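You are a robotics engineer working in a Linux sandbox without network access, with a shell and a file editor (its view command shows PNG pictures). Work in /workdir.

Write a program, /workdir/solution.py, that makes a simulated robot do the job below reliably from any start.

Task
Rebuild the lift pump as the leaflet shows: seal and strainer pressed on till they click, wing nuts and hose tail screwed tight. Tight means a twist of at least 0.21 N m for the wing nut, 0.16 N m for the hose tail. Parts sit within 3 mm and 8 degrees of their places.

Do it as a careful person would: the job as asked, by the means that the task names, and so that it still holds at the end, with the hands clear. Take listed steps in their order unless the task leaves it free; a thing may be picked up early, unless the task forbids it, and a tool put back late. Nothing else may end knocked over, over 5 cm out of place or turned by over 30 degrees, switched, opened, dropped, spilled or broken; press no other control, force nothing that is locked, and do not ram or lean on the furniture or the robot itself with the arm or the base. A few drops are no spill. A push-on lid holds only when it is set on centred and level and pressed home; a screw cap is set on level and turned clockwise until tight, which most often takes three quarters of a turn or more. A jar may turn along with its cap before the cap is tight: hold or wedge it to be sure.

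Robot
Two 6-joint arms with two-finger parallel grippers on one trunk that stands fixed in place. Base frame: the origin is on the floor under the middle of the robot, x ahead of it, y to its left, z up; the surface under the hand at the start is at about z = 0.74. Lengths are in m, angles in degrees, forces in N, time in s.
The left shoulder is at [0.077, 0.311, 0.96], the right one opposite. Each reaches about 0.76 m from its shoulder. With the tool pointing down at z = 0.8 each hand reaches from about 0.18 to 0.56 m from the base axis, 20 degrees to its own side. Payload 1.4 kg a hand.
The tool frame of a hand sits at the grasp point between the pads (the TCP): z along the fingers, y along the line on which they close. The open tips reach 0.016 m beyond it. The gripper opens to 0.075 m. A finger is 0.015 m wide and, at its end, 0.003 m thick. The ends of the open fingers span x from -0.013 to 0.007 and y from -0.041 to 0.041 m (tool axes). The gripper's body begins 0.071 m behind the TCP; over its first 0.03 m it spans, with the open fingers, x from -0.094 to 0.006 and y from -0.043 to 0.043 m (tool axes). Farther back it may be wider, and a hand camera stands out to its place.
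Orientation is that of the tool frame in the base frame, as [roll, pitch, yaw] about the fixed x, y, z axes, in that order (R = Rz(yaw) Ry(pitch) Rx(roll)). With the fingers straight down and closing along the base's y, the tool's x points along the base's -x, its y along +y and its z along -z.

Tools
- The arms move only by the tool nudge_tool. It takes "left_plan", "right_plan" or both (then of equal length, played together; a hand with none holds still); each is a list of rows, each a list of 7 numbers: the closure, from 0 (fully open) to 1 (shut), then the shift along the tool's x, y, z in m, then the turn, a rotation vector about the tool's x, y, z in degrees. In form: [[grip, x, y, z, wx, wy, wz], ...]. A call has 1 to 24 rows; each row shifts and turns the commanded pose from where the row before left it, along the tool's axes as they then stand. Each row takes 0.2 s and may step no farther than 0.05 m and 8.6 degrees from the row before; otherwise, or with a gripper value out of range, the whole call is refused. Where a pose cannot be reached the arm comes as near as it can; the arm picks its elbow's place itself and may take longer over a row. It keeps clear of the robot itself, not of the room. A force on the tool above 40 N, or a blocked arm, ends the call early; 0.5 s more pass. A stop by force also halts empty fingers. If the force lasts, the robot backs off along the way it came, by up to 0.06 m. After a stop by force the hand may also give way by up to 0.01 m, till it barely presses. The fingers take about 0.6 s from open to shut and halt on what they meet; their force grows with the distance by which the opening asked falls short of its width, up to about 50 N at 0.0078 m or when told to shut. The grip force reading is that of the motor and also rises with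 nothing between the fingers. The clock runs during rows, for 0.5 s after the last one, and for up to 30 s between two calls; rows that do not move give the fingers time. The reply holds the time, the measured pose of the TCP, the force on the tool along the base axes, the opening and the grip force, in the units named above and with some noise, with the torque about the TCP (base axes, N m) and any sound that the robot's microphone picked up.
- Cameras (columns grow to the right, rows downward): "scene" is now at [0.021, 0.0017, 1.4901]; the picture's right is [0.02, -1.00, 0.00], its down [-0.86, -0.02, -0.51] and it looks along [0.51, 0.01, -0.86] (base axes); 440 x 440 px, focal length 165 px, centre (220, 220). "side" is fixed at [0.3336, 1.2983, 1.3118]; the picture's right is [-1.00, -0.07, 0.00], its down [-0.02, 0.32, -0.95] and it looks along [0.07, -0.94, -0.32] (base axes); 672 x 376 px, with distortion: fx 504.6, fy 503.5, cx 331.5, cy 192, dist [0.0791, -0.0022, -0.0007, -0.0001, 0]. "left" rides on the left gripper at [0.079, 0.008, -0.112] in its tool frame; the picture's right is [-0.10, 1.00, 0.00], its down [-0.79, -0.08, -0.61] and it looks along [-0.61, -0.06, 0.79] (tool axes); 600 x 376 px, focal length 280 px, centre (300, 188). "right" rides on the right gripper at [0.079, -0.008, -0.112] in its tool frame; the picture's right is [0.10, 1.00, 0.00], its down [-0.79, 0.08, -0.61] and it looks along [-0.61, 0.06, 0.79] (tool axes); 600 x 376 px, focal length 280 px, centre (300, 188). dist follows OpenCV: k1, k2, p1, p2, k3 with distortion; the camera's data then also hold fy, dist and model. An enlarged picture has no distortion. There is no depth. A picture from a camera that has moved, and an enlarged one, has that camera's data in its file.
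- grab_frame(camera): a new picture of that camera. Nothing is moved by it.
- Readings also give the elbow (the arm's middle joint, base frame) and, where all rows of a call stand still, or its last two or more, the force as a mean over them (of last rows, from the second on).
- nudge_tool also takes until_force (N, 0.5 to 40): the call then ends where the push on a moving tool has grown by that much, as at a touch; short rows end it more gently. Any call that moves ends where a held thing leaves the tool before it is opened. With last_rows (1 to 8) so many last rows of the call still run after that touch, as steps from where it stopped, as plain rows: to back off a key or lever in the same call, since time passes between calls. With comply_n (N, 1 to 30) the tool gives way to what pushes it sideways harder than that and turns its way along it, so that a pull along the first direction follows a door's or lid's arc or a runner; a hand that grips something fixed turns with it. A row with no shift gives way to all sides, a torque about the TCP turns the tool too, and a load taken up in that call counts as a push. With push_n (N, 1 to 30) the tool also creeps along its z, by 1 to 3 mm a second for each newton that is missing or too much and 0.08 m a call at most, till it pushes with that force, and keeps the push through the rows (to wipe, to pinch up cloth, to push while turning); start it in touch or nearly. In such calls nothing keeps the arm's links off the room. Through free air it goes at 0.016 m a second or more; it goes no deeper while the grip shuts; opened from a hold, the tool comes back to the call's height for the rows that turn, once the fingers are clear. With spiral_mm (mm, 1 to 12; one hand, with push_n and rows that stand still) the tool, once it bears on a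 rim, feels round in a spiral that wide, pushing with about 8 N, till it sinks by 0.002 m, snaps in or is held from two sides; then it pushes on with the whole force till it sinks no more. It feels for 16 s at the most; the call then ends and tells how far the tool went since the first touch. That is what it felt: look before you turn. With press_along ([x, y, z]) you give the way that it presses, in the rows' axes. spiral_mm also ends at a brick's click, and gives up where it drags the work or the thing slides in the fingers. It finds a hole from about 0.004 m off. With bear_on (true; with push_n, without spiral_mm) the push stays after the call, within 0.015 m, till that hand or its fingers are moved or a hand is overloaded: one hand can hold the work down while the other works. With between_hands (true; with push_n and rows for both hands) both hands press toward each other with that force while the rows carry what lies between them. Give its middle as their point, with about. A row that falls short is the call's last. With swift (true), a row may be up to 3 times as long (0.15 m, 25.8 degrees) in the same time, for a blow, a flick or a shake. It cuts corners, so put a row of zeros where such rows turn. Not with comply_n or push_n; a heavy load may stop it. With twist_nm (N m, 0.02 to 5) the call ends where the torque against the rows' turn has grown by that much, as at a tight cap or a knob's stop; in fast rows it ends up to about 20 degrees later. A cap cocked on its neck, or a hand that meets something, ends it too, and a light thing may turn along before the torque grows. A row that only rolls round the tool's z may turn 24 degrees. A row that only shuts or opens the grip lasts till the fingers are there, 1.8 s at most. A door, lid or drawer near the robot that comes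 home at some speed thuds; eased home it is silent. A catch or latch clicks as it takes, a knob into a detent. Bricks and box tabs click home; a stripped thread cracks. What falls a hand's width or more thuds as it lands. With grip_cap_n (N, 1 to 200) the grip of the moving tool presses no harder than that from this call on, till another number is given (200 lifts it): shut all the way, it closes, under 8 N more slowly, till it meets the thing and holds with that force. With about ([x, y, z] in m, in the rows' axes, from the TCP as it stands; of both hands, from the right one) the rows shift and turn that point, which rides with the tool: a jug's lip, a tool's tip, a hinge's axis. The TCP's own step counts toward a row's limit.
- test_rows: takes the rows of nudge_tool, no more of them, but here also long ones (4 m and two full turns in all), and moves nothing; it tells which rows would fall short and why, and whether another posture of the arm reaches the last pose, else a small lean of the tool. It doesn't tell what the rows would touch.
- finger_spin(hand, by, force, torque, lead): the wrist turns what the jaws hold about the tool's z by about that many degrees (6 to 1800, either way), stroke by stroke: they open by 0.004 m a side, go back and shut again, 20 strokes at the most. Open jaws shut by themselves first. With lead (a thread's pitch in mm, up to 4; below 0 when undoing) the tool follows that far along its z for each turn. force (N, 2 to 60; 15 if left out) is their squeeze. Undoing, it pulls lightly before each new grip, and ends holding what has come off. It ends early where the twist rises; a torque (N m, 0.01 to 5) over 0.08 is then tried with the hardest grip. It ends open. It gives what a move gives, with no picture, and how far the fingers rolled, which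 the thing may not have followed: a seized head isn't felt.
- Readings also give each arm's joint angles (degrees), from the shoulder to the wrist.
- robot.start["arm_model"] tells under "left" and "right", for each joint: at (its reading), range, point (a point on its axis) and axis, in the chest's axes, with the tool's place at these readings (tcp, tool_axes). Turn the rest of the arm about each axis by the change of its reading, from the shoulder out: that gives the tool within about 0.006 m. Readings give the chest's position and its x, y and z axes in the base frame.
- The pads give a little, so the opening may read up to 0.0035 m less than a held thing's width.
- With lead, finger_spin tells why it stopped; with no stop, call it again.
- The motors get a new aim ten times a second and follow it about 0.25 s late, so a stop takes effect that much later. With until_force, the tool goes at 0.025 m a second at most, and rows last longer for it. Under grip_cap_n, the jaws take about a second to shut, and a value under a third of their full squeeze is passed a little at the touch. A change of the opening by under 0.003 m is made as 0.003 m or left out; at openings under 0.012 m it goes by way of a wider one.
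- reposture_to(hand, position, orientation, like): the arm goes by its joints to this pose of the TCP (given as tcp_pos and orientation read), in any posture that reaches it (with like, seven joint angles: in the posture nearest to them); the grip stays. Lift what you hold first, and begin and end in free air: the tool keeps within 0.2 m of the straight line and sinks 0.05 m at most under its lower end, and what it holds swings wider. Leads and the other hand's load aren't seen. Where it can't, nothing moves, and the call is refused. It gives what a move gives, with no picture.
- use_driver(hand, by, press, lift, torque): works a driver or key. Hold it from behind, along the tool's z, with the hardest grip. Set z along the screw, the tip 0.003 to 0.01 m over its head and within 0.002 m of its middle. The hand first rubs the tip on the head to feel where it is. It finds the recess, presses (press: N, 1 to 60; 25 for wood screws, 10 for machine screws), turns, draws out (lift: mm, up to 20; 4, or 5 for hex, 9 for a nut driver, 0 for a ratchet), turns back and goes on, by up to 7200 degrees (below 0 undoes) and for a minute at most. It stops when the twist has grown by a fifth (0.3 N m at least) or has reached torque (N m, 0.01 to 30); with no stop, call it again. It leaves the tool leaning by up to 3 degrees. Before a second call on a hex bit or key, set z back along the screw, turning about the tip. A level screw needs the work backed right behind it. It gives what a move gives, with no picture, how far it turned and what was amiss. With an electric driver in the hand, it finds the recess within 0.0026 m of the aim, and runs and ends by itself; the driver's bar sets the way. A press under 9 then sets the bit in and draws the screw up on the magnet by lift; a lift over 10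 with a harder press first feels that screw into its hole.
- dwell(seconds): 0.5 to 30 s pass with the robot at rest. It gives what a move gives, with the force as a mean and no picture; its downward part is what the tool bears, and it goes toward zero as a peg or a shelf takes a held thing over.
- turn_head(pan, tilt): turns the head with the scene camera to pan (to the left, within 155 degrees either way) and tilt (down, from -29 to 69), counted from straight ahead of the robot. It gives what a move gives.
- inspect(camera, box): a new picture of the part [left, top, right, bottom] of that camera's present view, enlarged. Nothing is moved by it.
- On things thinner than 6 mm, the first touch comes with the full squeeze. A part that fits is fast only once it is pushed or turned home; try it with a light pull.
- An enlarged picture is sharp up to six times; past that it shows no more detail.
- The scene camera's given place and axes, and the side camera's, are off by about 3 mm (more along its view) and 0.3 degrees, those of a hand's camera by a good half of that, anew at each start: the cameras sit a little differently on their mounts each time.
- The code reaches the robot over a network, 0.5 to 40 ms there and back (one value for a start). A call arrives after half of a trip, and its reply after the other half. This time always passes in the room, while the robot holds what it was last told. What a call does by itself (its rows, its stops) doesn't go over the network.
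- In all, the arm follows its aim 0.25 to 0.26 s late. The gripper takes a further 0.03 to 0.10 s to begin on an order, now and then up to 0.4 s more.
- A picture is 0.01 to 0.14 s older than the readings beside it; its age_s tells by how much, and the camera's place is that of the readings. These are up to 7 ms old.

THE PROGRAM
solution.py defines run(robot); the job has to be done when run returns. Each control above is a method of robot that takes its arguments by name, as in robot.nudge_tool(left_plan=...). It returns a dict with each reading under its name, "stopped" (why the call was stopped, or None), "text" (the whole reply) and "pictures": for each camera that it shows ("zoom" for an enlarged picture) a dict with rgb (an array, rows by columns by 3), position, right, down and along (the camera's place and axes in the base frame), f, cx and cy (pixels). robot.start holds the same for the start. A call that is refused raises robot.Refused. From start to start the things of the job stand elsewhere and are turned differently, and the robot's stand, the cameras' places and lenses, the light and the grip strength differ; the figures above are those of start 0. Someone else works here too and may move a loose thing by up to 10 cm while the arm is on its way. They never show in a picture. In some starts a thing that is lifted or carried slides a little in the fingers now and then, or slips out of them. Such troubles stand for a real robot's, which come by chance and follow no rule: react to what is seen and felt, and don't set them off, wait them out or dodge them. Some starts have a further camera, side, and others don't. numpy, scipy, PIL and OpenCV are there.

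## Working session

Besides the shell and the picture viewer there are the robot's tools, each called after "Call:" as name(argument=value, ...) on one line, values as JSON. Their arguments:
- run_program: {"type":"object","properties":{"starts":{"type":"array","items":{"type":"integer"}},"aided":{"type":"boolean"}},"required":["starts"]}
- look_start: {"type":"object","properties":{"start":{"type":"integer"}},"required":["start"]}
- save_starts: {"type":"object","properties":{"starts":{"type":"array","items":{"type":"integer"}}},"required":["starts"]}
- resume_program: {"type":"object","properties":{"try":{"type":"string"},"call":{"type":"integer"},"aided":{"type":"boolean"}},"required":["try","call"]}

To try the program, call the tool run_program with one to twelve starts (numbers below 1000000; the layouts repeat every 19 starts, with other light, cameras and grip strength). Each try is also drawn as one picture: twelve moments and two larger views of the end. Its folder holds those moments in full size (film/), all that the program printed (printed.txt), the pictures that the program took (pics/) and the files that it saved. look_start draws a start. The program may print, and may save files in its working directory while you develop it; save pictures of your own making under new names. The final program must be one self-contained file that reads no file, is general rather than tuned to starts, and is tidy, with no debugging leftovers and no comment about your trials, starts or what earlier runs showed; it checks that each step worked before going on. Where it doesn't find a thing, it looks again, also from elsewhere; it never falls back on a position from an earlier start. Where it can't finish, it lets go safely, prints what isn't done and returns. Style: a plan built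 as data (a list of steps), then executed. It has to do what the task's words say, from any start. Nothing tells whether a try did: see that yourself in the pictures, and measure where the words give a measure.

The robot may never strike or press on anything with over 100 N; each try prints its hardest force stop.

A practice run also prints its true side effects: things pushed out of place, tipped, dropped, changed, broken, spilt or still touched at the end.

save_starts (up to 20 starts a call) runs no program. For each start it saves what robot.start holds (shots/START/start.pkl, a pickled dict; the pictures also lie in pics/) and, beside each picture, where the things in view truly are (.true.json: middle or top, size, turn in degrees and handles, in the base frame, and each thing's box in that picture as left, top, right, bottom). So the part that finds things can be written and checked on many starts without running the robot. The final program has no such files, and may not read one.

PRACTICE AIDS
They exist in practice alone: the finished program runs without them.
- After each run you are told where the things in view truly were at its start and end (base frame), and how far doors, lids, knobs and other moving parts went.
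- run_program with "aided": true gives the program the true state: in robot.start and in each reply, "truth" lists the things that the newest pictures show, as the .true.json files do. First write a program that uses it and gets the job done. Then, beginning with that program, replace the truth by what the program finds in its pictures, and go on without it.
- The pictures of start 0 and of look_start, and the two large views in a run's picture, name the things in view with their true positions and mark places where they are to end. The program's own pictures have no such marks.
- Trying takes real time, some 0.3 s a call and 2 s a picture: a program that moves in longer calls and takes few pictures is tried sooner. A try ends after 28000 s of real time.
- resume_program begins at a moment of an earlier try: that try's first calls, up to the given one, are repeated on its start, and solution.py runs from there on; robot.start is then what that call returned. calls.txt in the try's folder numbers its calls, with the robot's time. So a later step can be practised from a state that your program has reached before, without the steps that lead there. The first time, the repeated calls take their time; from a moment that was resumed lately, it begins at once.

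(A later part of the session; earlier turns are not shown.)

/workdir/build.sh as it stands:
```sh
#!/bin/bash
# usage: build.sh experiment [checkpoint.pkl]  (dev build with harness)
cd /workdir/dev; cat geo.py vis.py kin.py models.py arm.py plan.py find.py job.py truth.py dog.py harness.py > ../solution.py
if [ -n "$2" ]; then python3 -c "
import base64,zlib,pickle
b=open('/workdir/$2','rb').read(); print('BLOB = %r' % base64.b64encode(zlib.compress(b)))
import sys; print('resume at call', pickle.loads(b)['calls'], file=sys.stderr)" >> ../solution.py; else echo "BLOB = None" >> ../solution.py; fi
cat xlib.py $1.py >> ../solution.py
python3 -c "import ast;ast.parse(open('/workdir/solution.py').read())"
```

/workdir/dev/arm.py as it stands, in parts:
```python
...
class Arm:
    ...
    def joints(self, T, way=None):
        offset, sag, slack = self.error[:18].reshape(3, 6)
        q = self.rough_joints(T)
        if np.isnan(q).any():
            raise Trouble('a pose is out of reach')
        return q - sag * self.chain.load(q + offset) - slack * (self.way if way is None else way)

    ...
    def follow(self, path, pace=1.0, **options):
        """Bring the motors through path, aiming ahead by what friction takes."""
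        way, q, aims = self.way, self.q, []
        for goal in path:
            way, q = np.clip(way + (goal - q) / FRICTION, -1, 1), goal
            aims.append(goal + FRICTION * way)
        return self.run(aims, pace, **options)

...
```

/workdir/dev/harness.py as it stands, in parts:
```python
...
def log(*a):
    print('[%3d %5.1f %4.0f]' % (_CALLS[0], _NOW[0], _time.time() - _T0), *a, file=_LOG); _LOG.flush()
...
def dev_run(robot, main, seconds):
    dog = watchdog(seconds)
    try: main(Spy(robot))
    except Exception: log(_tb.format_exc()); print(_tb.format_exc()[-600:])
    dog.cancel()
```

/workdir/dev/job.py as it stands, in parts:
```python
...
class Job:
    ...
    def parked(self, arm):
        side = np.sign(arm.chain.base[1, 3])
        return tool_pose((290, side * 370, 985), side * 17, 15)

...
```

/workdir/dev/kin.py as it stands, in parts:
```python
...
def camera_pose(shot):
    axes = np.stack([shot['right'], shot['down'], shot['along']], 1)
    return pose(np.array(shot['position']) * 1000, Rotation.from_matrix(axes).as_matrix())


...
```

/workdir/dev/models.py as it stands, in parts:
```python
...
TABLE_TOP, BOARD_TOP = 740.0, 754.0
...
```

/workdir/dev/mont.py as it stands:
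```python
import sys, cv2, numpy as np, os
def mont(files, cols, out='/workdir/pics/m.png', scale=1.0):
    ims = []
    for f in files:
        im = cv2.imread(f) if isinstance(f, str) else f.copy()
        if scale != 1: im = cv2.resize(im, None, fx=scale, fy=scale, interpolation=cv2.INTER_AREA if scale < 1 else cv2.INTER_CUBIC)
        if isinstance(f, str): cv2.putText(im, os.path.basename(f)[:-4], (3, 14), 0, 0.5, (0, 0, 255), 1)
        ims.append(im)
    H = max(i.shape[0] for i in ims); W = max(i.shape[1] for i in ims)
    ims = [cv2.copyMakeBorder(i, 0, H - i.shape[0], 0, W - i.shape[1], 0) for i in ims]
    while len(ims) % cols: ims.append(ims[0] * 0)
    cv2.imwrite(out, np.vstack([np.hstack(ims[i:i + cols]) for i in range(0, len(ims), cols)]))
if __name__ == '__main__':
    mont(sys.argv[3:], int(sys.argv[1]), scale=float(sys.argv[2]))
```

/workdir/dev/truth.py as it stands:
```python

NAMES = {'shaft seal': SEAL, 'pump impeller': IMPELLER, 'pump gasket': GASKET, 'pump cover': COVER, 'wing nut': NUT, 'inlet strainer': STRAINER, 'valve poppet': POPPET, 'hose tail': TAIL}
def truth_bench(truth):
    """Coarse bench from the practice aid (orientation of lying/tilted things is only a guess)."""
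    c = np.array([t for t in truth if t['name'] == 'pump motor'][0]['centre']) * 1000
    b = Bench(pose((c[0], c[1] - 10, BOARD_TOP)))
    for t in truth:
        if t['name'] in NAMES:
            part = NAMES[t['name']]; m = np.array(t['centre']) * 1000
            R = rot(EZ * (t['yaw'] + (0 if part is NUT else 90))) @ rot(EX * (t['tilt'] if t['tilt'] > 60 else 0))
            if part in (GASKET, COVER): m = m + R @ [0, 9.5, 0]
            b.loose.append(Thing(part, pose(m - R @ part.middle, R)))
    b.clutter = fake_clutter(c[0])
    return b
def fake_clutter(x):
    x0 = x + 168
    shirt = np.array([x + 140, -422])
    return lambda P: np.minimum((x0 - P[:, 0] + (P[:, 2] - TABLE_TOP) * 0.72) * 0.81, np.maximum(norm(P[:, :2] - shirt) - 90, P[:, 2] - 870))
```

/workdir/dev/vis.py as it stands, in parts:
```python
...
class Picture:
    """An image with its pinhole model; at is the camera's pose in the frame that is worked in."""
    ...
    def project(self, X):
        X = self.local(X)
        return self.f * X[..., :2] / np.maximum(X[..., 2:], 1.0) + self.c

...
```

```bash
cd /workdir; cut -c1-270 runs/019_start6/log.txt | sed 's/\[-0.  /[0/g' | head -150
```

```text
[310 352.1  431]  learn right True [-0.85  0.91  0.19  0.    0.05  0.05] mount [-1.75  2.32  0.9 ] o001_learn
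[311 352.1  431]   see wing nut [-0.71  0.46  0.69 -0.2  -0.21 50.29] 0.34 o002_see [([507.0, 138.0, 761.0], 91.0, 90), ([395.0, -24.0, 840.0], -125.0, 0), ([233.0, -224.0, 747.0], -63.0, 90)]
[314 354.8  435]    gripped off [-0.43 -0.32 -0.39  0.04  0.02 -0.17] lag [ 0.14  0.36  0.01 -0.03 -0.01  0.01] F [-0.5, -0.9, -0.3] [-0.01, 0.01, -0.04] open 12.8
[315 359.2  454]    <nudge_tool {'twist_nm': 0.15}> stopped=stopped in row 10 (right hand): the torque grew by the amount asked; the commanded pose is now the measured one stopped in row 10 (right hand): the torque grew by the amount asked; the commanded pose is now the
[315 359.2  454]    twist stop -36.0 off [ 0.01 -0.03 -0.3  -0.39 -0.03 -0.  ] lag [0. 0. 0. 0. 0. 0.] F [0.3, 0.2, -0.6] [-0.13, -0.04, -0.03] open 12.1
[316 359.2  454] [([507.0, 138.0, 761.0], 91.0, 90), ([395.0, -24.0, 840.0], -146.0, 0), ([233.0, -224.0, 747.0], -63.0, 90)]
[317 359.9  457]    turn -38 off [ 0.2  -0.25 -0.07 -0.26 -0.09  1.49] lag [ 0.02 -0.01 -0.    0.14  0.13  1.49] F [2.5, 1.9, -0.2] [-0.06, -0.06, 0.15] open 12.1
[318 359.9  458] [([507.0, 138.0, 761.0], 91.0, 90), ([395.0, -24.0, 840.0], -148.0, 0), ([233.0, -224.0, 747.0], -63.0, 90)] [-90.0]
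[319 360.7  461]    turn -41 off [-0.54  0.35 -0.51 -0.25 -0.11  2.08] lag [-0.16  0.04 -0.22  0.41  0.26  1.95] F [-2.3, -3.9, -1.3] [-0.02, 0.05, 0.3] open 12.1
[320 361.4  464]    turn -44 off [ 0.51 -1.22 -0.69 -0.24 -0.23  1.94] lag [ 0.03  0.17 -0.49  0.7   0.21  2.06] F [0.1, 0.3, 2.3] [-0.07, 0.09, 0.13] open 12.1
[321 362.1  467]    turn -47 off [-0.41  0.04 -0.6  -0.34 -0.15  2.41] lag [-0.14  0.08 -0.31  0.57  0.22  2.33] F [0.1, -0.4, 1.6] [-0.15, 0.07, 0.33] open 12.1
[322 362.1  468] [([507.0, 138.0, 761.0], 91.0, 90), ([395.0, -24.0, 840.0], -155.0, 0), ([233.0, -224.0, 747.0], -63.0, 90)] [-90.0]
[323 362.9  471]    turn -50 off [ 0.65 -1.29 -0.58 -0.24 -0.17  2.34] lag [ 0.11  0.18 -0.47  0.77  0.31  2.5 ] F [-4.2, -4.8, -2.0] [-0.01, -0.21, 0.3] open 12.1
[324 363.6  475]    turn -53 off [ 0.32 -0.92 -0.48 -0.53 -0.27  2.55] lag [-0.07  0.12 -0.35  0.66  0.01  2.61] F [-3.6, -2.9, -2.5] [-0.21, -0.11, 0.35] open 12.1
[325 364.4  478]    turn -56 off [ 0.49 -1.15 -0.27 -0.45 -0.38  2.89] lag [-0.03  0.3  -0.62  1.    0.06  2.99] F [1.0, 0.0, -0.7] [-0.18, 0.05, 0.34] open 12.1
[326 364.4  478] [([507.0, 138.0, 761.0], 91.0, 90), ([395.0, -24.0, 840.0], -163.0, 0), ([233.0, -224.0, 747.0], -63.0, 90)] [-90.0]
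[327 365.1  481]    turn -59 off [ 0.75 -1.48 -0.57 -0.42 -0.19  2.59] lag [ 0.07  0.16 -0.45  0.82  0.12  2.77] F [-0.3, -2.1, -0.7] [-0.22, -0.08, 0.38] open 12.1
[328 365.8  484]    turn -62 off [ 0.52 -1.3  -0.46 -0.51 -0.18  2.96] lag [ 0.01  0.17 -0.43  0.84  0.08  3.1 ] F [-1.3, -1.7, -1.6] [-0.21, -0.09, 0.44] open 12.1
[329 366.5  487]    turn -65 off [-0.51  0.18 -0.17 -0.72 -0.23  3.5 ] lag [-0.3   0.12 -0.28  0.75 -0.1   3.38] F [2.8, 1.9, -0.1] [-0.15, 0.17, 0.51] open 12.1
[330 366.5  488] [([507.0, 138.0, 761.0], 91.0, 90), ([395.0, -24.0, 840.0], -171.0, 0), ([233.0, -224.0, 747.0], -63.0, 90)] [-90.0]
[331 367.3  491]    turn -68 off [ 0.05 -0.73 -0.36 -0.81 -0.2   3.57] lag [-0.18  0.09 -0.28  0.78 -0.16  3.59] F [0.9, -0.7, -1.0] [-0.18, 0.17, 0.46] open 12.1
[332 368.0  495]    turn -71 off [ 0.7  -1.04  0.05 -0.67 -0.34  3.83] lag [-0.09  0.29 -0.54  1.17 -0.13  3.96] F [3.8, 3.0, 0.7] [-0.13, 0.16, 0.52] open 12.1
[333 368.7  498]    turn -74 off [-0.12  0.05 -0.25 -0.94 -0.23  4.24] lag [-0.32  0.06 -0.21  0.91 -0.3   4.17] F [1.7, -2.0, -1.8] [-0.18, 0.18, 0.66] open 12.1
[334 368.7  498] [([507.0, 138.0, 761.0], 91.0, 90), ([395.0, -24.0, 840.0], -179.0, 0), ([233.0, -224.0, 747.0], -63.0, 90)] [-90.0]
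[335 369.5  502]    turn -77 off [ 0.53 -1.26 -0.34 -0.81 -0.38  4.41] lag [-0.14  0.37 -0.76  1.48 -0.31  4.53] F [0.5, -1.5, -0.5] [-0.25, 0.2, 0.55] open 12.1
[336 370.4  506]    turn -80 off [ 0.79 -1.46 -0.53 -1.01 -0.14  4.51] lag [-0.1   0.08 -0.31  1.08 -0.37  4.68] F [-2.5, -2.4, -1.3] [-0.21, 0.0, 0.51] open 12.1
[337 371.1  509]    turn -83 off [ 0.65 -1.55 -0.53 -0.9  -0.31  4.48] lag [-0.12  0.31 -0.7   1.45 -0.47  4.64] F [-2.4, -4.3, -0.5] [-0.15, -0.01, 0.66] open 12.1
[338 371.1  509] [([507.0, 138.0, 761.0], 91.0, 90), ([395.0, -24.0, 840.0], 173.0, 0), ([233.0, -224.0, 747.0], -63.0, 90)] [-90.0]
[339 371.9  513]    turn -86 off [ 0.02 -0.75 -0.33 -1.06 -0.19  4.92] lag [-0.27  0.18 -0.43  1.22 -0.56  4.93] F [-1.0, -3.2, -1.8] [-0.25, 0.25, 0.79] open 12.1
[340 372.6  516]    turn -89 off [ 0.27 -1.14 -0.42 -0.98 -0.22  4.95] lag [-0.2   0.28 -0.62  1.44 -0.59  5.04] F [1.3, -1.2, -1.3] [-0.29, 0.23, 0.72] open 12.3
[341 373.3  519]    turn -92 off [ 0.14 -1.62 -0.51 -1.2  -0.01  5.16] lag [-0.18  0.13 -0.38  1.14 -0.7   5.27] F [-2.4, -2.5, -1.2] [-0.26, 0.16, 0.8] open 12.3
[342 373.3  519] [([507.0, 138.0, 761.0], 91.0, 90), ([395.0, -24.0, 840.0], 166.0, 0), ([233.0, -224.0, 747.0], -63.0, 90)] [-90.0]
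[343 374.1  522]    turn -95 off [ 0.5  -0.82  0.18 -1.12 -0.19  5.62] lag [-0.26  0.23 -0.39  1.38 -0.81  5.67] F [6.3, 3.9, -0.1] [-0.26, 0.32, 0.78] open 12.3
[344 374.9  526]    turn -98 off [ 0.36 -1.29 -0.01 -1.18 -0.09  5.29] lag [-0.22  0.16 -0.32  1.16 -0.9   5.35] F [4.3, 3.6, -1.6] [-0.37, 0.21, 0.68] open 12.3
[345 375.6  529]    turn -101 off [-0.27 -1.58 -0.3  -1.11 -0.14  5.93] lag [-0.24  0.47 -0.9   1.72 -0.95  5.98] F [2.0, -1.7, -1.3] [-0.22, 0.49, 0.93] open 12.3
[346 375.6  529] [([507.0, 138.0, 761.0], 91.0, 90), ([395.0, -24.0, 840.0], 158.0, 0), ([233.0, -224.0, 747.0], -63.0, 90)] [-90.0]
[349 378.2  535] CHECKPOINT nut call 349
[351 382.1  537] PLAN strainer left p [238.  -65.7 760. ] yaw -81 tilt 30 -> p [390.5  24.5 855. ] yaw -45 tilt 30 34 5
[353 385.8  540]  sight strainer True share 0.45 [ 0.44 -0.44 -0.18  0.9   0.62 -6.57] mid [239.55 -72.61 750.82] tilt 1 o003_sightstrainer
[353 385.8  540]   truth [([239.0, -72.0, 751.0], -6.0, 0)]
[357 389.9  544]  sight strainer True share 0.39 [-0.36 -1.14 -0.09 -0.   -0.36 -4.83] mid [239.1  -73.76 750.73] tilt 1 o004_sightstrainer
[360 392.3  547]  held strainer True share 0.38 [-2.17 -0.23  0.73  0.12 -0.7  -1.35] at [ 2.33 -0.23 21.25] open 32.8 o005_heldstrainer
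[360 392.3  547]   truth [([240.0, -72.0, 797.0], -6.0, 0)] est [240.1  -74.09 797.31]
[362 394.5  551]  learn left True [-0.12 -0.1  -0.26  0.05 -0.02  0.04] mount [ 0.63  0.87 -2.26] o006_learn
[363 394.5  551]  held strainer True share 0.42 [ 0.21  0.2  -0.36 -1.06  0.47  0.54] at [ 2.54 -0.03 20.89] open 32.8 o007_heldstrainer
[365 395.4  553]  learn left True [ 0.21  0.15 -0.12  0.01 -0.03  0.03] mount [ 0.63  0.88 -2.27] o008_learn
[371 404.8  565]   settle [ 1.59 -1.41  1.4  -0.17 -0.2  -0.14] [ 0.18  0.41 -0.4  -0.35  0.08  0.25]
[372 404.8  566]  learn left True [-0.09 -0.14  0.03 -0.02 -0.01  0.01] mount [ 0.63  0.87 -2.27] o009_learn
[373 404.8  566]   snap o010_above
[373 404.8  566]    above part-goal [-1.88  1.23 13.23] lag [ 0.34  0.82 -0.58  0.15  0.3   0.55] F [-1.9, 1.7, 0.5] [0.01, -0.02, 0.0] open 32.8 [([393.0, 22.0, 859.0], 22.0, 1)]
[374 406.3  570]    entered part-goal [-0.17  0.26  9.33] lag [ 0.29  0.92 -0.35  0.23  0.28  0.52] F [0.6, -0.6, 0.6] [-0.01, 0.01, 0.04] open 32.8 
[376 408.0  577]   snap o011_down
[376 408.0  577]    down part-goal [ 0.07 -0.29  3.4 ] lag [ 0.3   1.63  0.18 -0.75  0.22  0.53] F [-0.6, 0.4, 5.9] [0.05, 0.06, -0.01] open 32.8 [([395.0, 20.0, 850.0], 22.0, 2)]
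[378 410.3  585]    press 4 part-goal [-0.32 -0.32  3.27] lag [ 0.13  1.45  0.82  1.5  -0.11  0.01] F [0.3, 0.0, 4.9] [0.05, 0.08, -0.01] open 32.8 
[380 412.6  594]    press 8 part-goal [-1.09 -0.62  2.47] lag [0.11 2.83 1.53 3.33 0.08 0.05] F [1.4, 0.3, 9.5] [0.06, 0.03, 0.02] open 32.8 
[381 413.6  598]    <nudge_tool {}> stopped=None heard: snap
[382 414.9  603]    press 12 part-goal [-1.64 -0.41  0.61] lag [ 0.09  4.25  2.09  5.34  0.22 -0.08] F [-1.3, 1.9, 13.8] [0.07, 0.03, -0.02] open 32.8 
[384 417.2  612]    press 16 part-goal [-2.54  0.16 -0.34] lag [-0.03  5.61  3.38  6.31  0.03 -0.06] F [-1.6, 1.2, 19.8] [0.0, 0.01, -0.02] open 32.8 
[386 419.5  621]    press 20 part-goal [-5.45  1.69 -3.21] lag [ 0.08  7.09  3.71  8.23  0.14 -0.08] F [-1.2, 1.6, 22.9] [-0.02, -0.01, 0.0] open 32.8 
[388 422.0  631]    press 25 part-goal [-6.98  2.62 -8.1 ] lag [ 0.06  8.19  5.14 10.37  0.17 -0.14] F [-0.4, 1.7, 27.5] [-0.1, -0.01, -0.04] open 32.8 
[389 423.4  636]    <nudge_tool {}> stopped=stopped in row 2 (left hand): the force on the tool passed its limit at 41 N (the readings are from after the stop); the commanded pose is now the measured one stops so far: 1, the hardest at 41 N | stopped in row 2 (left hand
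[390 424.7  641]    <nudge_tool {}> stopped=None stops so far: 1, the hardest at 41 N
[390 424.7  641]    press 30 part-goal [ 0.31 -1.69  2.04] lag [ 0.02  0.03 -0.04  0.01  0.01  0.02] F [-1.7, 2.1, 3.2] [0.05, -0.13, 0.02] open 32.8 
[391 424.7  642]   snap o012_pressed
[391 424.7  642]    pressed part-goal [ 0.42 -1.59  2.17] lag [0 -0.01  0.09 -0.16 -0.01 -0.02] F [-1.7, 2.1, 3.2] [0.05, -0.13, 0.02] open 32.8 [([394.0, 20.0, 849.0], 22.0, 0)]
[392 425.5  644]    <nudge_tool {}> stopped=None stops so far: 1, the hardest at 41 N
[393 425.5  645]   snap o013_eased
[393 425.5  645]    eased part-goal [ 0.4  -1.58  2.16] lag [ 0. -0.  0.  0.  0.  0.] F [-0.1, 0.9, 3.4] [0.02, -0.14, 0.03] open 32.8 [([394.0, 20.0, 849.0], 22.0, 0)]
[394 426.2  647]    <reposture_to {'hand': 'left'}> stopped=None stops so far: 1, the hardest at 41 N
[395 427.2  649]    <nudge_tool {}> stopped=None stops so far: 1, the hardest at 41 N
[396 428.1  650]    <nudge_tool {}> stopped=None stops so far: 1, the hardest at 41 N
[397 428.1  651]  learn left True [ 0.18  0.25 -0.13 -0.01  0.    0.03] mount [ 0.64  0.87 -2.27] o014_learn
[398 428.1  651]   left at [ 0.94 -1.43 82.53] 0.34179069543939655 o015_left [([394.0, 20.0, 849.0], 22.0, 0)]
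[398 428.1  651] CHECKPOINT strainer call 398
[399 429.3  652]    <nudge_tool {}> stopped=None stops so far: 1, the hardest at 41 N
[399 429.3  652] PLAN poppet left p [407.1 297.8 792.8] yaw -9 tilt 20 -> p [390.7  84.5 858.8] yaw -30 tilt 20 8 6.3
[400 431.2  653]    <nudge_tool {}> stopped=None stops so far: 1, the hardest at 41 N
[401 431.2  654]  sight poppet True share 0.79 [ 0.89  0.72  0.52 -0.09 -0.63  5.98] mid [412.68 297.74 773.52] tilt 1 o016_sightpoppet
[401 431.2  654]   truth [([412.0, 297.0, 773.0], -99.0, 0)]
[402 432.3  655]    <nudge_tool {}> stopped=None stops so far: 1, the hardest at 41 N
[403 433.8  656]    <nudge_tool {}> stopped=None stops so far: 1, the hardest at 41 N
[404 435.4  657]    <nudge_tool {}> stopped=None stops so far: 1, the hardest at 41 N
[405 435.4  657]  sight poppet True share 0.81 [ 0.71  0.52 -0.67  0.11  0.19 -2.96] mid [413.45 298.22 772.85] tilt 0 o017_sightpoppet
[406 436.4  660]    <nudge_tool {}> stopped=None stops so far: 1, the hardest at 41 N
[407 437.3  662]    <nudge_tool {}> stopped=None stops so far: 1, the hardest at 41 N
[408 437.3  662]  held poppet True share 0.80 [-1.32 -0.11 -0.25 -0.02 -0.46 -0.07] at [ 7.28 -0.11 37.88] open 6.6 o018_heldpoppet
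[408 437.3  662]   truth [([413.0, 297.0, 819.0], -99.0, 0)] est [413.78 298.22 819.45]
[409 438.9  664]    <nudge_tool {}> stopped=None stops so far: 1, the hardest at 41 N
[410 438.9  665]  learn left True [-0.65 -0.81  0.11 -0.12  0.03  0.  ] mount [ 0.64  0.88 -2.29] o019_learn
[411 438.9  666]  held poppet True share 0.65 [ 0.11 -0.08 -0.15  0.21  0.05 -0.12] at [ 7.39 -0.19 37.73] open 6.6 o020_heldpoppet
[412 439.8  666]    <nudge_tool {}> stopped=None stops so far: 1, the hardest at 41 N
[413 439.8  667]  learn left True [-0.17 -0.21 -0.06  0.02 -0.   -0.01] mount [ 0.65  0.88 -2.29] o021_learn
[414 441.5  669]    <nudge_tool {}> stopped=None stops so far: 1, the hardest at 41 N
[415 443.1  671]    <nudge_tool {}> stopped=None stops so far: 1, the hardest at 41 N
[415 443.1  671]   settle [ 0.27 -0.18 -0.37 -0.08  0.06 -0.27] [ 0.06  0.04 -0.1  -0.05  0.15  0.14]
[416 443.1  671]  learn left True [ 0.25  0.23 -0.04  0.04 -0.03  0.02] mount [ 0.64  0.88 -2.28] o022_learn
[417 443.1  672]   snap o023_above
[417 443.1  672]    above part-goal [ 0.05  0.65 20.38] lag [ 0.21  0.35  0.22 -0.28  0.44  0.45] F [0.6, 1.1, 0.8] [0.02, 0.05, 0.03] open 6.6 [([395.0, 83.0, 859.0], -126.0, 1)]
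[418 444.6  675]    <nudge_tool {}> stopped=None stops so far: 1, the hardest at 41 N
[418 444.6  675]    entered part-goal [ 0.77 -0.11 14.64] lag [ 0.14  0.27  0.37 -0.23  0.1   0.03] F [-0.4, -0.8, 0.8] [0.02, 0.04, 0.04] open 6.6 
[419 446.3  680]    <nudge_tool {}> stopped=None stops so far: 1, the hardest at 41 N
[420 446.3  681]   snap o024_down
[420 446.3  681]    down part-goal [ 0.37 -0.58 -0.08] lag [ 0.2   0.19  0.35 -0.18  0.03  0.1 ] F [0.1, -1.0, 0.6] [0.04, 0.02, -0.02] open 6.6 [([395.0, 82.0, 839.0], -126.0, 1)]
[421 447.3  683]    <nudge_tool {}> stopped=None stops so far: 1, the hardest at 41 N
[422 448.2  684]    <nudge_tool {}> stopped=None stops so far: 1, the hardest at 41 N
[423 448.2  685]  learn left True [-0.03  0.14 -0.32  0.03  0.01  0.  ] mount [ 0.64  0.88 -2.27] o025_learn
[424 448.2  685]   see poppet [-0.09 -0.12 -5.7   0.21 -0.16  1.12] 0.54 o026_see [([395.0, 82.0, 833.0], -126.0, 0)]
[424 448.2  685] CHECKPOINT poppet call 424
[425 449.5  686]    <nudge_tool {}> stopped=None stops so far: 1, the hardest at 41 N
[425 449.5  686] PLAN hose tail left p [485.1 271.3 772.9] yaw -6 tilt 10 -> p [392.5  83.4 846.7] yaw -30 tilt 10 29.4 5
[426 451.4  687]    <nudge_tool {}> stopped=None stops so far: 1, the hardest at 41 N
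[427 451.4  688]  sight hose tail True share 0.39 [-1.58 -1.64  0.06 -0.2   0.06  3.19] mid [486.44 269.43 772.06] tilt 0 o027_sighthosetail
[427 451.4  688]   truth [([488.0, 271.0, 772.0], -66.0, 0)]
[428 452.5  689]    <nudge_tool {}> stopped=None stops so far: 1, the hardest at 41 N
[429 454.0  690]    <nudge_tool {}> stopped=None stops so far: 1, the hardest at 41 N
[430 454.0  691]  sight hose tail True share 0.41 [ 0.22  1.73 -0.26  0.13 -0.29 -1.14] mid [486.57 271.12 771.8 ] tilt 0 o028_sighthosetail
[431 455.0  693]    <nudge_tool {}> stopped=None stops so far: 1, the hardest at 41 N
[432 455.9  695]    <nudge_tool {}> stopped=None stops so far: 1, the hardest at 41 N
[433 455.9  696]  held hose tail True share 0.50 [-0.75 -0.04 -0.57  0.25 -0.18 -0.04] at [-0.37 -0.04 18.31] open 29.0 o029_heldhosetail
[433 455.9  696]   truth [([488.0, 271.0, 815.0], -66.0, 1)] est [487.25 269.96 815.51]
[434 458.3  699]    <nudge_tool {}> stopped=None stops so far: 1, the hardest at 41 N
[435 458.3  699]  learn left True [-0.14 -0.81 -0.19 -0.07 -0.04 -0.02] mount [ 0.7   0.88 -2.38] o030_learn
[436 458.3  700]  held hose tail True share 0.42 [ 0.12 -0.05 -0.06  0.11  0.17  0.  ] at [-0.25 -0.08 18.25] open 29.0 o031_heldhosetail
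[437 459.3  701]    <nudge_tool {}> stopped=None stops so far: 1, the hardest at 41 N
[438 459.3  702]  learn left True [ 0.24  0.19  0.29  0.04 -0.03  0.02] mount [ 0.69  0.89 -2.36] o032_learn
[439 460.9  703]    <nudge_tool {}> stopped=None stops so far: 1, the hardest at 41 N
[440 462.5  705]    <nudge_tool {}> stopped=None stops so far: 1, the hardest at 41 N
[441 464.0  707]    <nudge_tool {}> stopped=None stops so far: 1, the hardest at 41 N
[441 464.0  707]   settle [ 0.28 -0.07  0.65 -0.29 -0.18 -0.08] [ 0.01 -0.27 -0.07  0.    0.14  0.07]
[442 464.0  708]  learn left True [ 0.04  0.03 -0.03 -0.    0.    0.01] mount [ 0.69  0.88 -2.36] o033_learn
[443 464.0  709]   snap o034_above
[443 464.0  709]    above part-goal [-0.88 -0.23 25.99] lag [ 0.28 -0.07  0.39 -0.53  0.41  0.45] F [-0.9, -0.2, 0.4] [0.04, 0.03, 0.04] open 29.0 [([395.0, 82.0, 871.0], -9.0, 1)]
[444 465.5  710]    <nudge_tool {}> stopped=None stops so far: 1, the hardest at 41 N
[444 465.5  710]    entered part-goal [ 0.39  0.88 20.11] lag [ 0.06  0.01  0.3  -0.3   0.43  0.21] F [0.0, 0.5, -0.1] [0.0, -0.03, 0.02] open 29.0 
[445 467.2  714]    <nudge_tool {}> stopped=None stops so far: 1, the hardest at 41 N
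[446 467.2  715]   snap o035_down
[446 467.2  715]    down part-goal [-0.28 -0.41  8.22] lag [ 0.21  0.07  0.78 -0.93  0.28  0.3 ] F [0.2, 0.2, 2.5] [-0.01, -0.06, 0.05] open 29.0 [([395.0, 82.0, 853.0], -9.0, 0)]
[446 467.2  715] CHECKPOINT tail_on call 446
[447 471.7  734]    <nudge_tool {'swift': True}> stopped=None stops so far: 1, the hardest at 41 N
[447 471.7  734]    first off [ 0.75  0.98 -1.4   0.36 -0.09  0.3 ] lag [0.1  0.75 0.61 0.   0.23 0.23] F [2.0, -2.0, 3.2] [-0.02, -0.06, 0.07] open 29.0
[448 471.7  735] [([396.0, 82.0, 852.0], 171.0, 0)]
[449 472.7  737]    <nudge_tool {}> stopped=None stops so far: 1, the hardest at 41 N
[450 475.2  739]    <nudge_tool {'swift': True}> stopped=None stops so far: 1, the hardest at 41 N
[451 475.2  739]   see hose tail [-0.16  0.14  7.19 -0.07 -0.27  0.44] 0.43 o036_see [([395.0, 82.0, 852.0], 172.0, 0)]
[452 476.0  740]    <nudge_tool {}> stopped=None stops so far: 1, the hardest at 41 N
[453 477.4  744]    <nudge_tool {}> stopped=None stops so far: 1, the hardest at 41 N
[453 477.4  744]    gripped off [ 0.22  0.18 -0.03  0.1   0.21 -0.02] lag [-0.2   0.11  0.19 -0.46 -0.26 -0.11] F [-0.9, 0.5, 0.7] [0.01, -0.02, 0.01] open 29.0
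[454 483.6  767]    <nudge_tool {'twist_nm': 0.1, 'swift': True}> stopped=None stops so far: 1, the hardest at 41 N
[454 483.6  767]    turned 0 off [ 0.08  0.59 -1.15  0.49 -0.03  0.05] lag [ 0.09  0.09 -0.13  0.07  0.53  0.31] F [-3.5, 2.8, 0.8] [-0.06, -0.22, 0.07] open 28.8
[455 484.9  770]    <nudge_tool {}> stopped=None stops so far: 1, the hardest at 41 N
```

```bash
cd /workdir; grep -v "stopped=None stops so far" runs/019_start6/log.txt | cut -c1-230 | sed -n '/turned 0/,$p'; python3 dev/mont.py 3 0.7 runs/019_start6/o01[0-5]*.png runs/019_start6/o026*.png runs/019_start6/o035*.png $(ls runs/019_start6/o0*see.png | tail -1)
```

```text
[454 483.6  767]    turned 0 off [ 0.08  0.59 -1.15  0.49 -0.03  0.05] lag [ 0.09  0.09 -0.13  0.07  0.53  0.31] F [-3.5, 2.8, 0.8] [-0.06, -0.22, 0.07] open 28.8
[457 487.4  772]   see hose tail [-0.12  0.03  5.35  0.04 -0.1   0.11] 0.36 o037_see [([395.0, 82.0, 851.0], -8.0, 0)]
[459 489.7  778]    gripped off [ 0.3   0.81  0.68  0.16 -0.06  0.19] lag [-0.2   0.27  0.31 -0.34 -0.06 -0.07] F [1.3, 0.0, 1.9] [0.1, 0.24, 0.02] open 28.8
[460 496.6  804]    turned 1 off [-0.6  -0.51 -0.16  0.   -0.05  0.11] lag [ 0.11  0.42 -0.4   0.34  0.13  0.36] F [-2.3, -0.2, -1.6] [0.13, 0.08, 0.05] open 28.8
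[463 500.1  808]   see hose tail [-0.18  0.13  5.01  0.01 -0.17  0.83] 0.41 o038_see [([395.0, 82.0, 850.0], 171.0, 0)]
[465 501.8  812]    gripped off [ 0.68  1.23 -0.86  0.08  0.01  0.19] lag [-0.32  0.1  -0.01 -0.02 -0.15 -0.2 ] F [-0.3, 1.5, -0.2] [-0.05, -0.04, -0.01] open 28.8
[466 507.9  836]    turned 2 off [-0.57 -0.71 -1.91 -0.08  0.    0.11] lag [ 0.09  0.26 -0.57  0.66  0.03  0.34] F [-1.8, -0.1, 0.3] [0.26, 0.21, 0.08] open 28.8
[469 511.4  840]   see hose tail [-0.06  0.04  3.91  0.04 -0.18  0.63] 0.35 o039_see [([395.0, 82.0, 850.0], -10.0, 0)]
[471 513.6  846]    gripped off [0.99 1.23 0.49 0.12 0.07 0.02] lag [-0.35  0.23  0.26 -0.34 -0.16 -0.41] F [-1.7, 1.1, 0.2] [-0.24, -0.26, -0.02] open 28.8
[472 519.0  867]    turned 3 off [-0.76 -0.62 -0.6  -0.01  0.29 -0.15] lag [ 0.05  0.13 -0.04 -0.1  -0.07  0.03] F [-4.7, 2.4, 0.4] [0.0, -0.16, 0.06] open 28.8
[475 522.4  872]   see hose tail [-0.13  0.04  2.98  0.   -0.18 -1.35] 0.35 o040_see [([395.0, 82.0, 849.0], 169.0, 0)]
[477 524.1  875]    gripped off [ 0.63  1.46  0.54  0.21  0.02 -0.08] lag [-0.31  0.32 -0.06 -0.14 -0.06 -0.47] F [-0.8, 1.0, 0.3] [-0.04, -0.02, 0.01] open 28.8
[478 529.8  897]    <nudge_tool {'twist_nm': 0.1, 'swift': True}> stopped=stopped in row 18 (left hand): the torque grew by the amount asked; the commanded pose is now the measured one stops so far: 1, the hardest at 41 N | stoppe
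[478 529.8  897]    turned 4 off [-0.92 -1.8  -0.18 -0.09  0.42 19.9 ] lag [0. 0. 0. 0. 0. 0.] F [1.4, 0.0, 0.6] [-0.07, -0.02, -0.14] open 28.4
[481 534.0  906] CHECKPOINT tail_snug call 481
[482 534.0  906]   see hose tail [-0.21  0.26  3.6  -0.21 -0.48  1.56] 0.44 o041_see [([395.0, 82.0, 848.0], 3.0, 0)]
[485 536.8  915]    <nudge_tool {'twist_nm': 0.15}> stopped=stopped in row 3 (left hand): the torque grew by the amount asked; the commanded pose is now the measured one stops so far: 1, the hardest at 41 N | stopped in row 3 (lef
[485 536.8  915]    twist stop -1.8 off [-0.23  0.98 -2.01 -0.04 -0.32 -0.  ] lag [0. 0. 0. 0. 0. 0.] F [-0.9, 0.8, 0.4] [0.13, 0.1, -0.22] open 28.6
[486 536.8  915] [([395.0, 82.0, 848.0], 1.0, 0)]
[487 537.6  919]    turn -4 off [ 0.01  0.7  -1.98 -0.07  0.06  2.1 ] lag [-0.11 -0.22 -0.12 -0.18  0.03  2.04] F [-2.6, 2.2, 0.2] [-0.2, -0.29, 0.22] open 28.6
[488 537.6  919] [([395.0, 82.0, 848.0], 0.0, 0)] [-90.0]
[489 538.3  923]    turn -7 off [-0.25  0.36 -1.86 -0.09  0.3   2.63] lag [-0.12 -0.39  0.19 -0.58 -0.06  2.59] F [-1.0, 0.1, 0.0] [-0.19, -0.24, 0.31] open 28.6
[490 539.1  927]    turn -10 off [-0.19  0.07 -1.94  0.02  0.35  3.16] lag [-0.07 -0.56  0.46 -0.97  0.08  3.18] F [0.1, 0.2, 0.4] [-0.24, -0.25, 0.32] open 28.6
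[491 539.8  930]    turn -13 off [-0.18  0.19 -1.9  -0.08  0.47  2.94] lag [-0.15 -0.56  0.47 -0.93 -0.06  2.89] F [0.3, -1.8, -0.7] [-0.07, -0.06, 0.27] open 28.6
[492 539.8  930] [([395.0, 82.0, 848.0], -8.0, 0)] [-90.0]
[493 540.5  934]    turn -16 off [-0.17 -0.23 -1.91 -0.14  0.28  4.18] lag [-0.08 -0.53  0.42 -1.03  0.17  4.23] F [1.3, -2.4, -0.6] [0.09, 0.03, 0.57] open 28.6
[494 541.3  937]    turn -19 off [ 0.44 -0.36 -1.89 -0.28  0.39  5.15] lag [-0.19 -0.7   0.69 -1.33  0.14  5.11] F [1.4, -2.3, 0.6] [0.11, -0.03, 0.81] open 28.6
[495 542.0  940]    turn -22 off [ 0.74 -0.54 -1.82 -0.22  0.26  4.94] lag [-0.13 -0.68  0.68 -1.18  0.31  4.92] F [1.4, -2.4, 1.4] [0.08, 0.01, 0.79] open 28.8
[496 542.0  941] [([396.0, 82.0, 848.0], -9.0, 0)] [-90.0]
[497 542.7  943]    turn -25 off [ 1.46 -0.21 -1.85 -0.13  0.02  4.83] lag [-0.14 -0.63  0.59 -0.93  0.56  4.77] F [1.2, -2.5, 0.0] [0.05, 0.04, 0.65] open 28.8
[498 543.5  946]    turn -28 off [ 1.77 -0.18 -1.65 -0.38 -0.25  4.12] lag [-0.18 -0.3   0.09 -0.19  0.45  4.  ] F [3.5, -3.8, 0.1] [0.08, 0.06, 0.57] open 29.0
[499 544.2  949]    turn -31 off [ 2.48 -0.06 -1.87 -0.24 -0.15  4.08] lag [-0.23 -0.55  0.44 -0.4   0.54  3.89] F [1.2, -0.6, 0.2] [0.12, 0.04, 0.44] open 29.0
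[500 544.2  950] [([396.0, 82.0, 848.0], -9.0, 0)] [-90.0]
[501 544.9  953]    turn -34 off [ 2.38 -0.23 -1.79 -0.1  -0.09  3.23] lag [-0.17 -0.6   0.54 -0.37  0.53  3.07] F [0.9, -1.4, 0.3] [0.08, 0.03, 0.28] open 29.0
[502 545.7  956]    turn -37 off [ 3.57 -0.09 -1.71 -0.12 -0.31  1.91] lag [-0.23 -0.55  0.45  0.15  0.4   1.66] F [2.8, -1.9, 0.8] [0.02, 0.02, 0.14] open 28.6
[503 546.4  959]    turn -40 off [ 4.07 -0.17 -1.52 -0.19 -0.49  2.39] lag [-0.24 -0.49  0.38  0.27  0.55  2.11] F [2.8, -2.8, 0.1] [0.1, 0.01, 0.31] open 28.4
[504 546.4  959] [([396.0, 82.0, 848.0], -9.0, 0)] [-90.0]
[505 547.1  963]    turn -43 off [ 3.57 -0.56 -1.73 -0.25 -0.64  3.37] lag [-0.14 -0.36  0.13  0.41  0.83  3.17] F [0.0, 0.2, -0.4] [0.12, 0.02, 0.43] open 28.4
[506 547.9  966]    turn -46 off [ 3.27 -0.95 -1.8  -0.35 -0.4   4.25] lag [-0.16 -0.51  0.36  0.08  0.82  4.06] F [1.6, -1.6, 0.0] [0.03, -0.01, 0.58] open 28.4
[507 548.6  969]    turn -49 off [ 3.97 -0.14 -2.09 -0.53 -0.46  5.11] lag [-0.36 -0.44  0.18  0.3   0.89  4.72] F [-2.0, 0.3, 0.3] [0.21, 0.03, 0.81] open 28.4
[508 548.6  970] [([396.0, 82.0, 848.0], -9.0, 0)] [-90.0]
[509 549.3  973]    turn -52 off [ 4.34 -1.11 -1.71 -0.52 -0.51  5.62] lag [-0.25 -0.55  0.44  0.16  1.1   5.3 ] F [1.7, -3.0, 0.6] [0.25, 0.1, 0.74] open 28.6
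[510 550.1  976]    turn -55 off [ 5.11 -1.17 -1.53 -0.48 -0.63  4.65] lag [-0.26 -0.58  0.5   0.38  1.    4.3 ] F [2.3, -2.6, -0.4] [0.36, 0.02, 0.59] open 28.6
[511 550.8  979]    turn -58 off [ 5.98 -2.02 -1.85 -0.54 -0.83  3.95] lag [-0.21 -0.65  0.51  0.78  0.94  3.65] F [2.2, -0.8, 0.8] [0.25, -0.01, 0.39] open 28.6
[512 550.8  979] [([395.0, 82.0, 848.0], -9.0, 0)] [-90.0]
[513 551.5  982]    turn -61 off [ 7.82 -2.85 -1.19 -0.88 -1.52  2.02] lag [-0.21 -0.32  0.05  1.91  0.58  1.73] F [3.3, -3.2, 0.6] [0.12, 0.05, 0.19] open 27.5
[514 552.2  984]    turn -64 off [ 8.19 -3.52 -1.4  -0.78 -1.42  2.67] lag [-0.15 -0.6   0.46  1.6   0.8   2.41] F [0.1, -0.1, 0.6] [0.14, -0.04, 0.27] open 27.1
[515 553.0  987]    turn -67 off [ 8.35 -4.09 -1.5  -0.91 -1.46  3.16] lag [-0.12 -0.61  0.43  1.74  0.85  2.93] F [1.0, -0.2, 0.3] [0.23, 0.01, 0.35] open 27.1
[516 553.0  988] [([395.0, 82.0, 848.0], -9.0, 0)] [-90.0]
[520 555.6  993]   see hose tail [-0.31 -0.75  1.93  0.5  -0.18 -1.74] 0.28 o042_see [([395.0, 82.0, 848.0], -9.0, 0)]
```

View /workdir/pics/m.png

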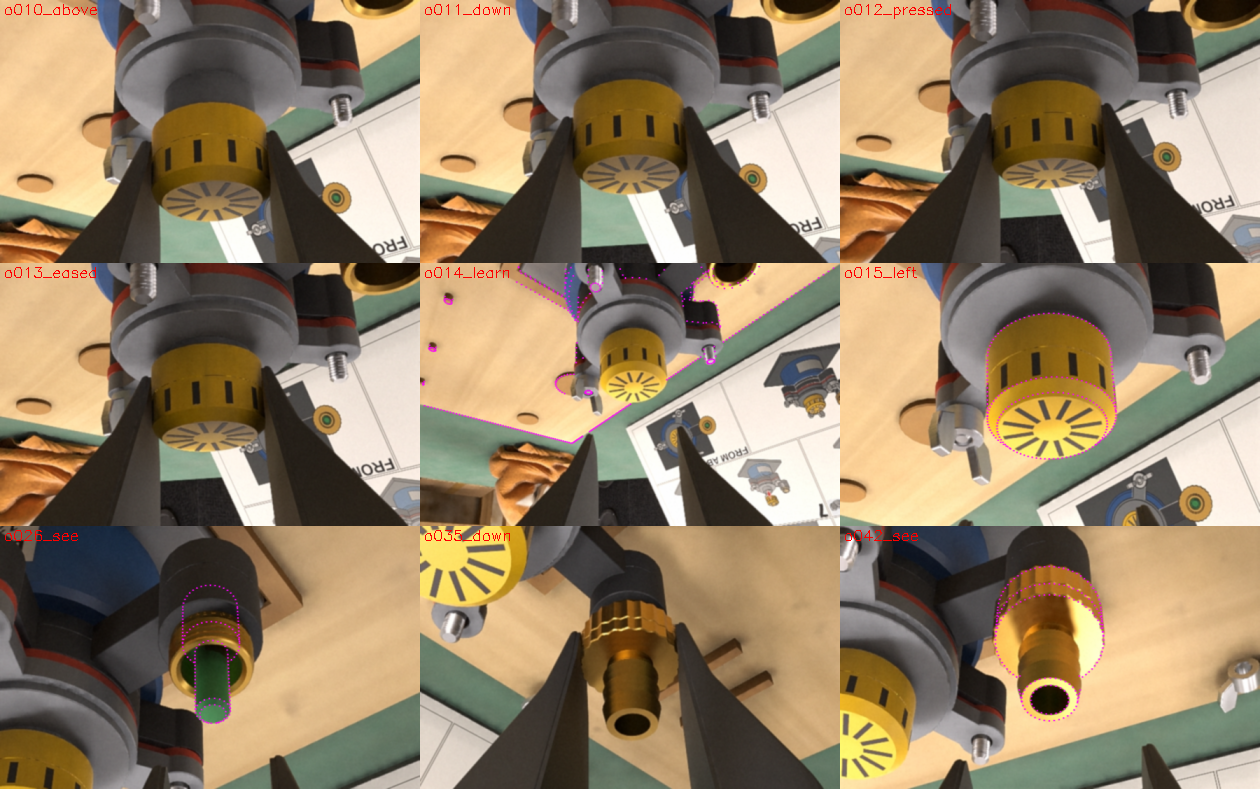

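```bash
cd /workdir
sed -i "s/odd = \[l for l in r\['text'\].split('\\\\n') if not l.startswith((/odd = [l for l in r['text'].split('\\\\n') if not l.startswith(('stops so far', /" dev/harness.py; grep -n "stops so far" dev/harness.py | cut -c1-150
cat > dev/x10.py <<'EOF'
def main(robot):
    job = Job(robot)
    for arm in job.arms: arm.follow([arm.joints(job.parked(arm))], 2)
    r = robot.grab_frame(camera='scene'); wide = r['pictures']['scene']; truth = r.get('truth')
    p = Picture(wide, camera_pose(wide))
    uv = p.project(np.array([(x, y, TABLE_TOP) for x in (170, 740) for y in (-480, 480)], float))
    lo, hi = np.floor(uv.min(0)).astype(int), uv.max(0)
    tiles = []
    for u in range(lo[0], int(hi[0]), 70):
        for v in range(lo[1], int(hi[1]), 70):
            tiles.append(([u, v, u + 73, v + 73], robot.inspect(camera='scene', box=[u, v, u + 73, v + 73])['pictures']['zoom']))
    pickle.dump(dict(wide=wide, tiles=tiles, truth=truth), open('scene.pkl', 'wb')); log(len(tiles), tiles[0][1]['rgb'].shape, _time.time())
def run(robot): dev_run(robot, main, 120)
EOF
./build.sh x10
```

```text
30:            odd = [l for l in r['text'].split('\n') if not l.startswith(('stops so far', 'time_s', 'left_', 'right_', 'chest', 'head', 'left joints
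```

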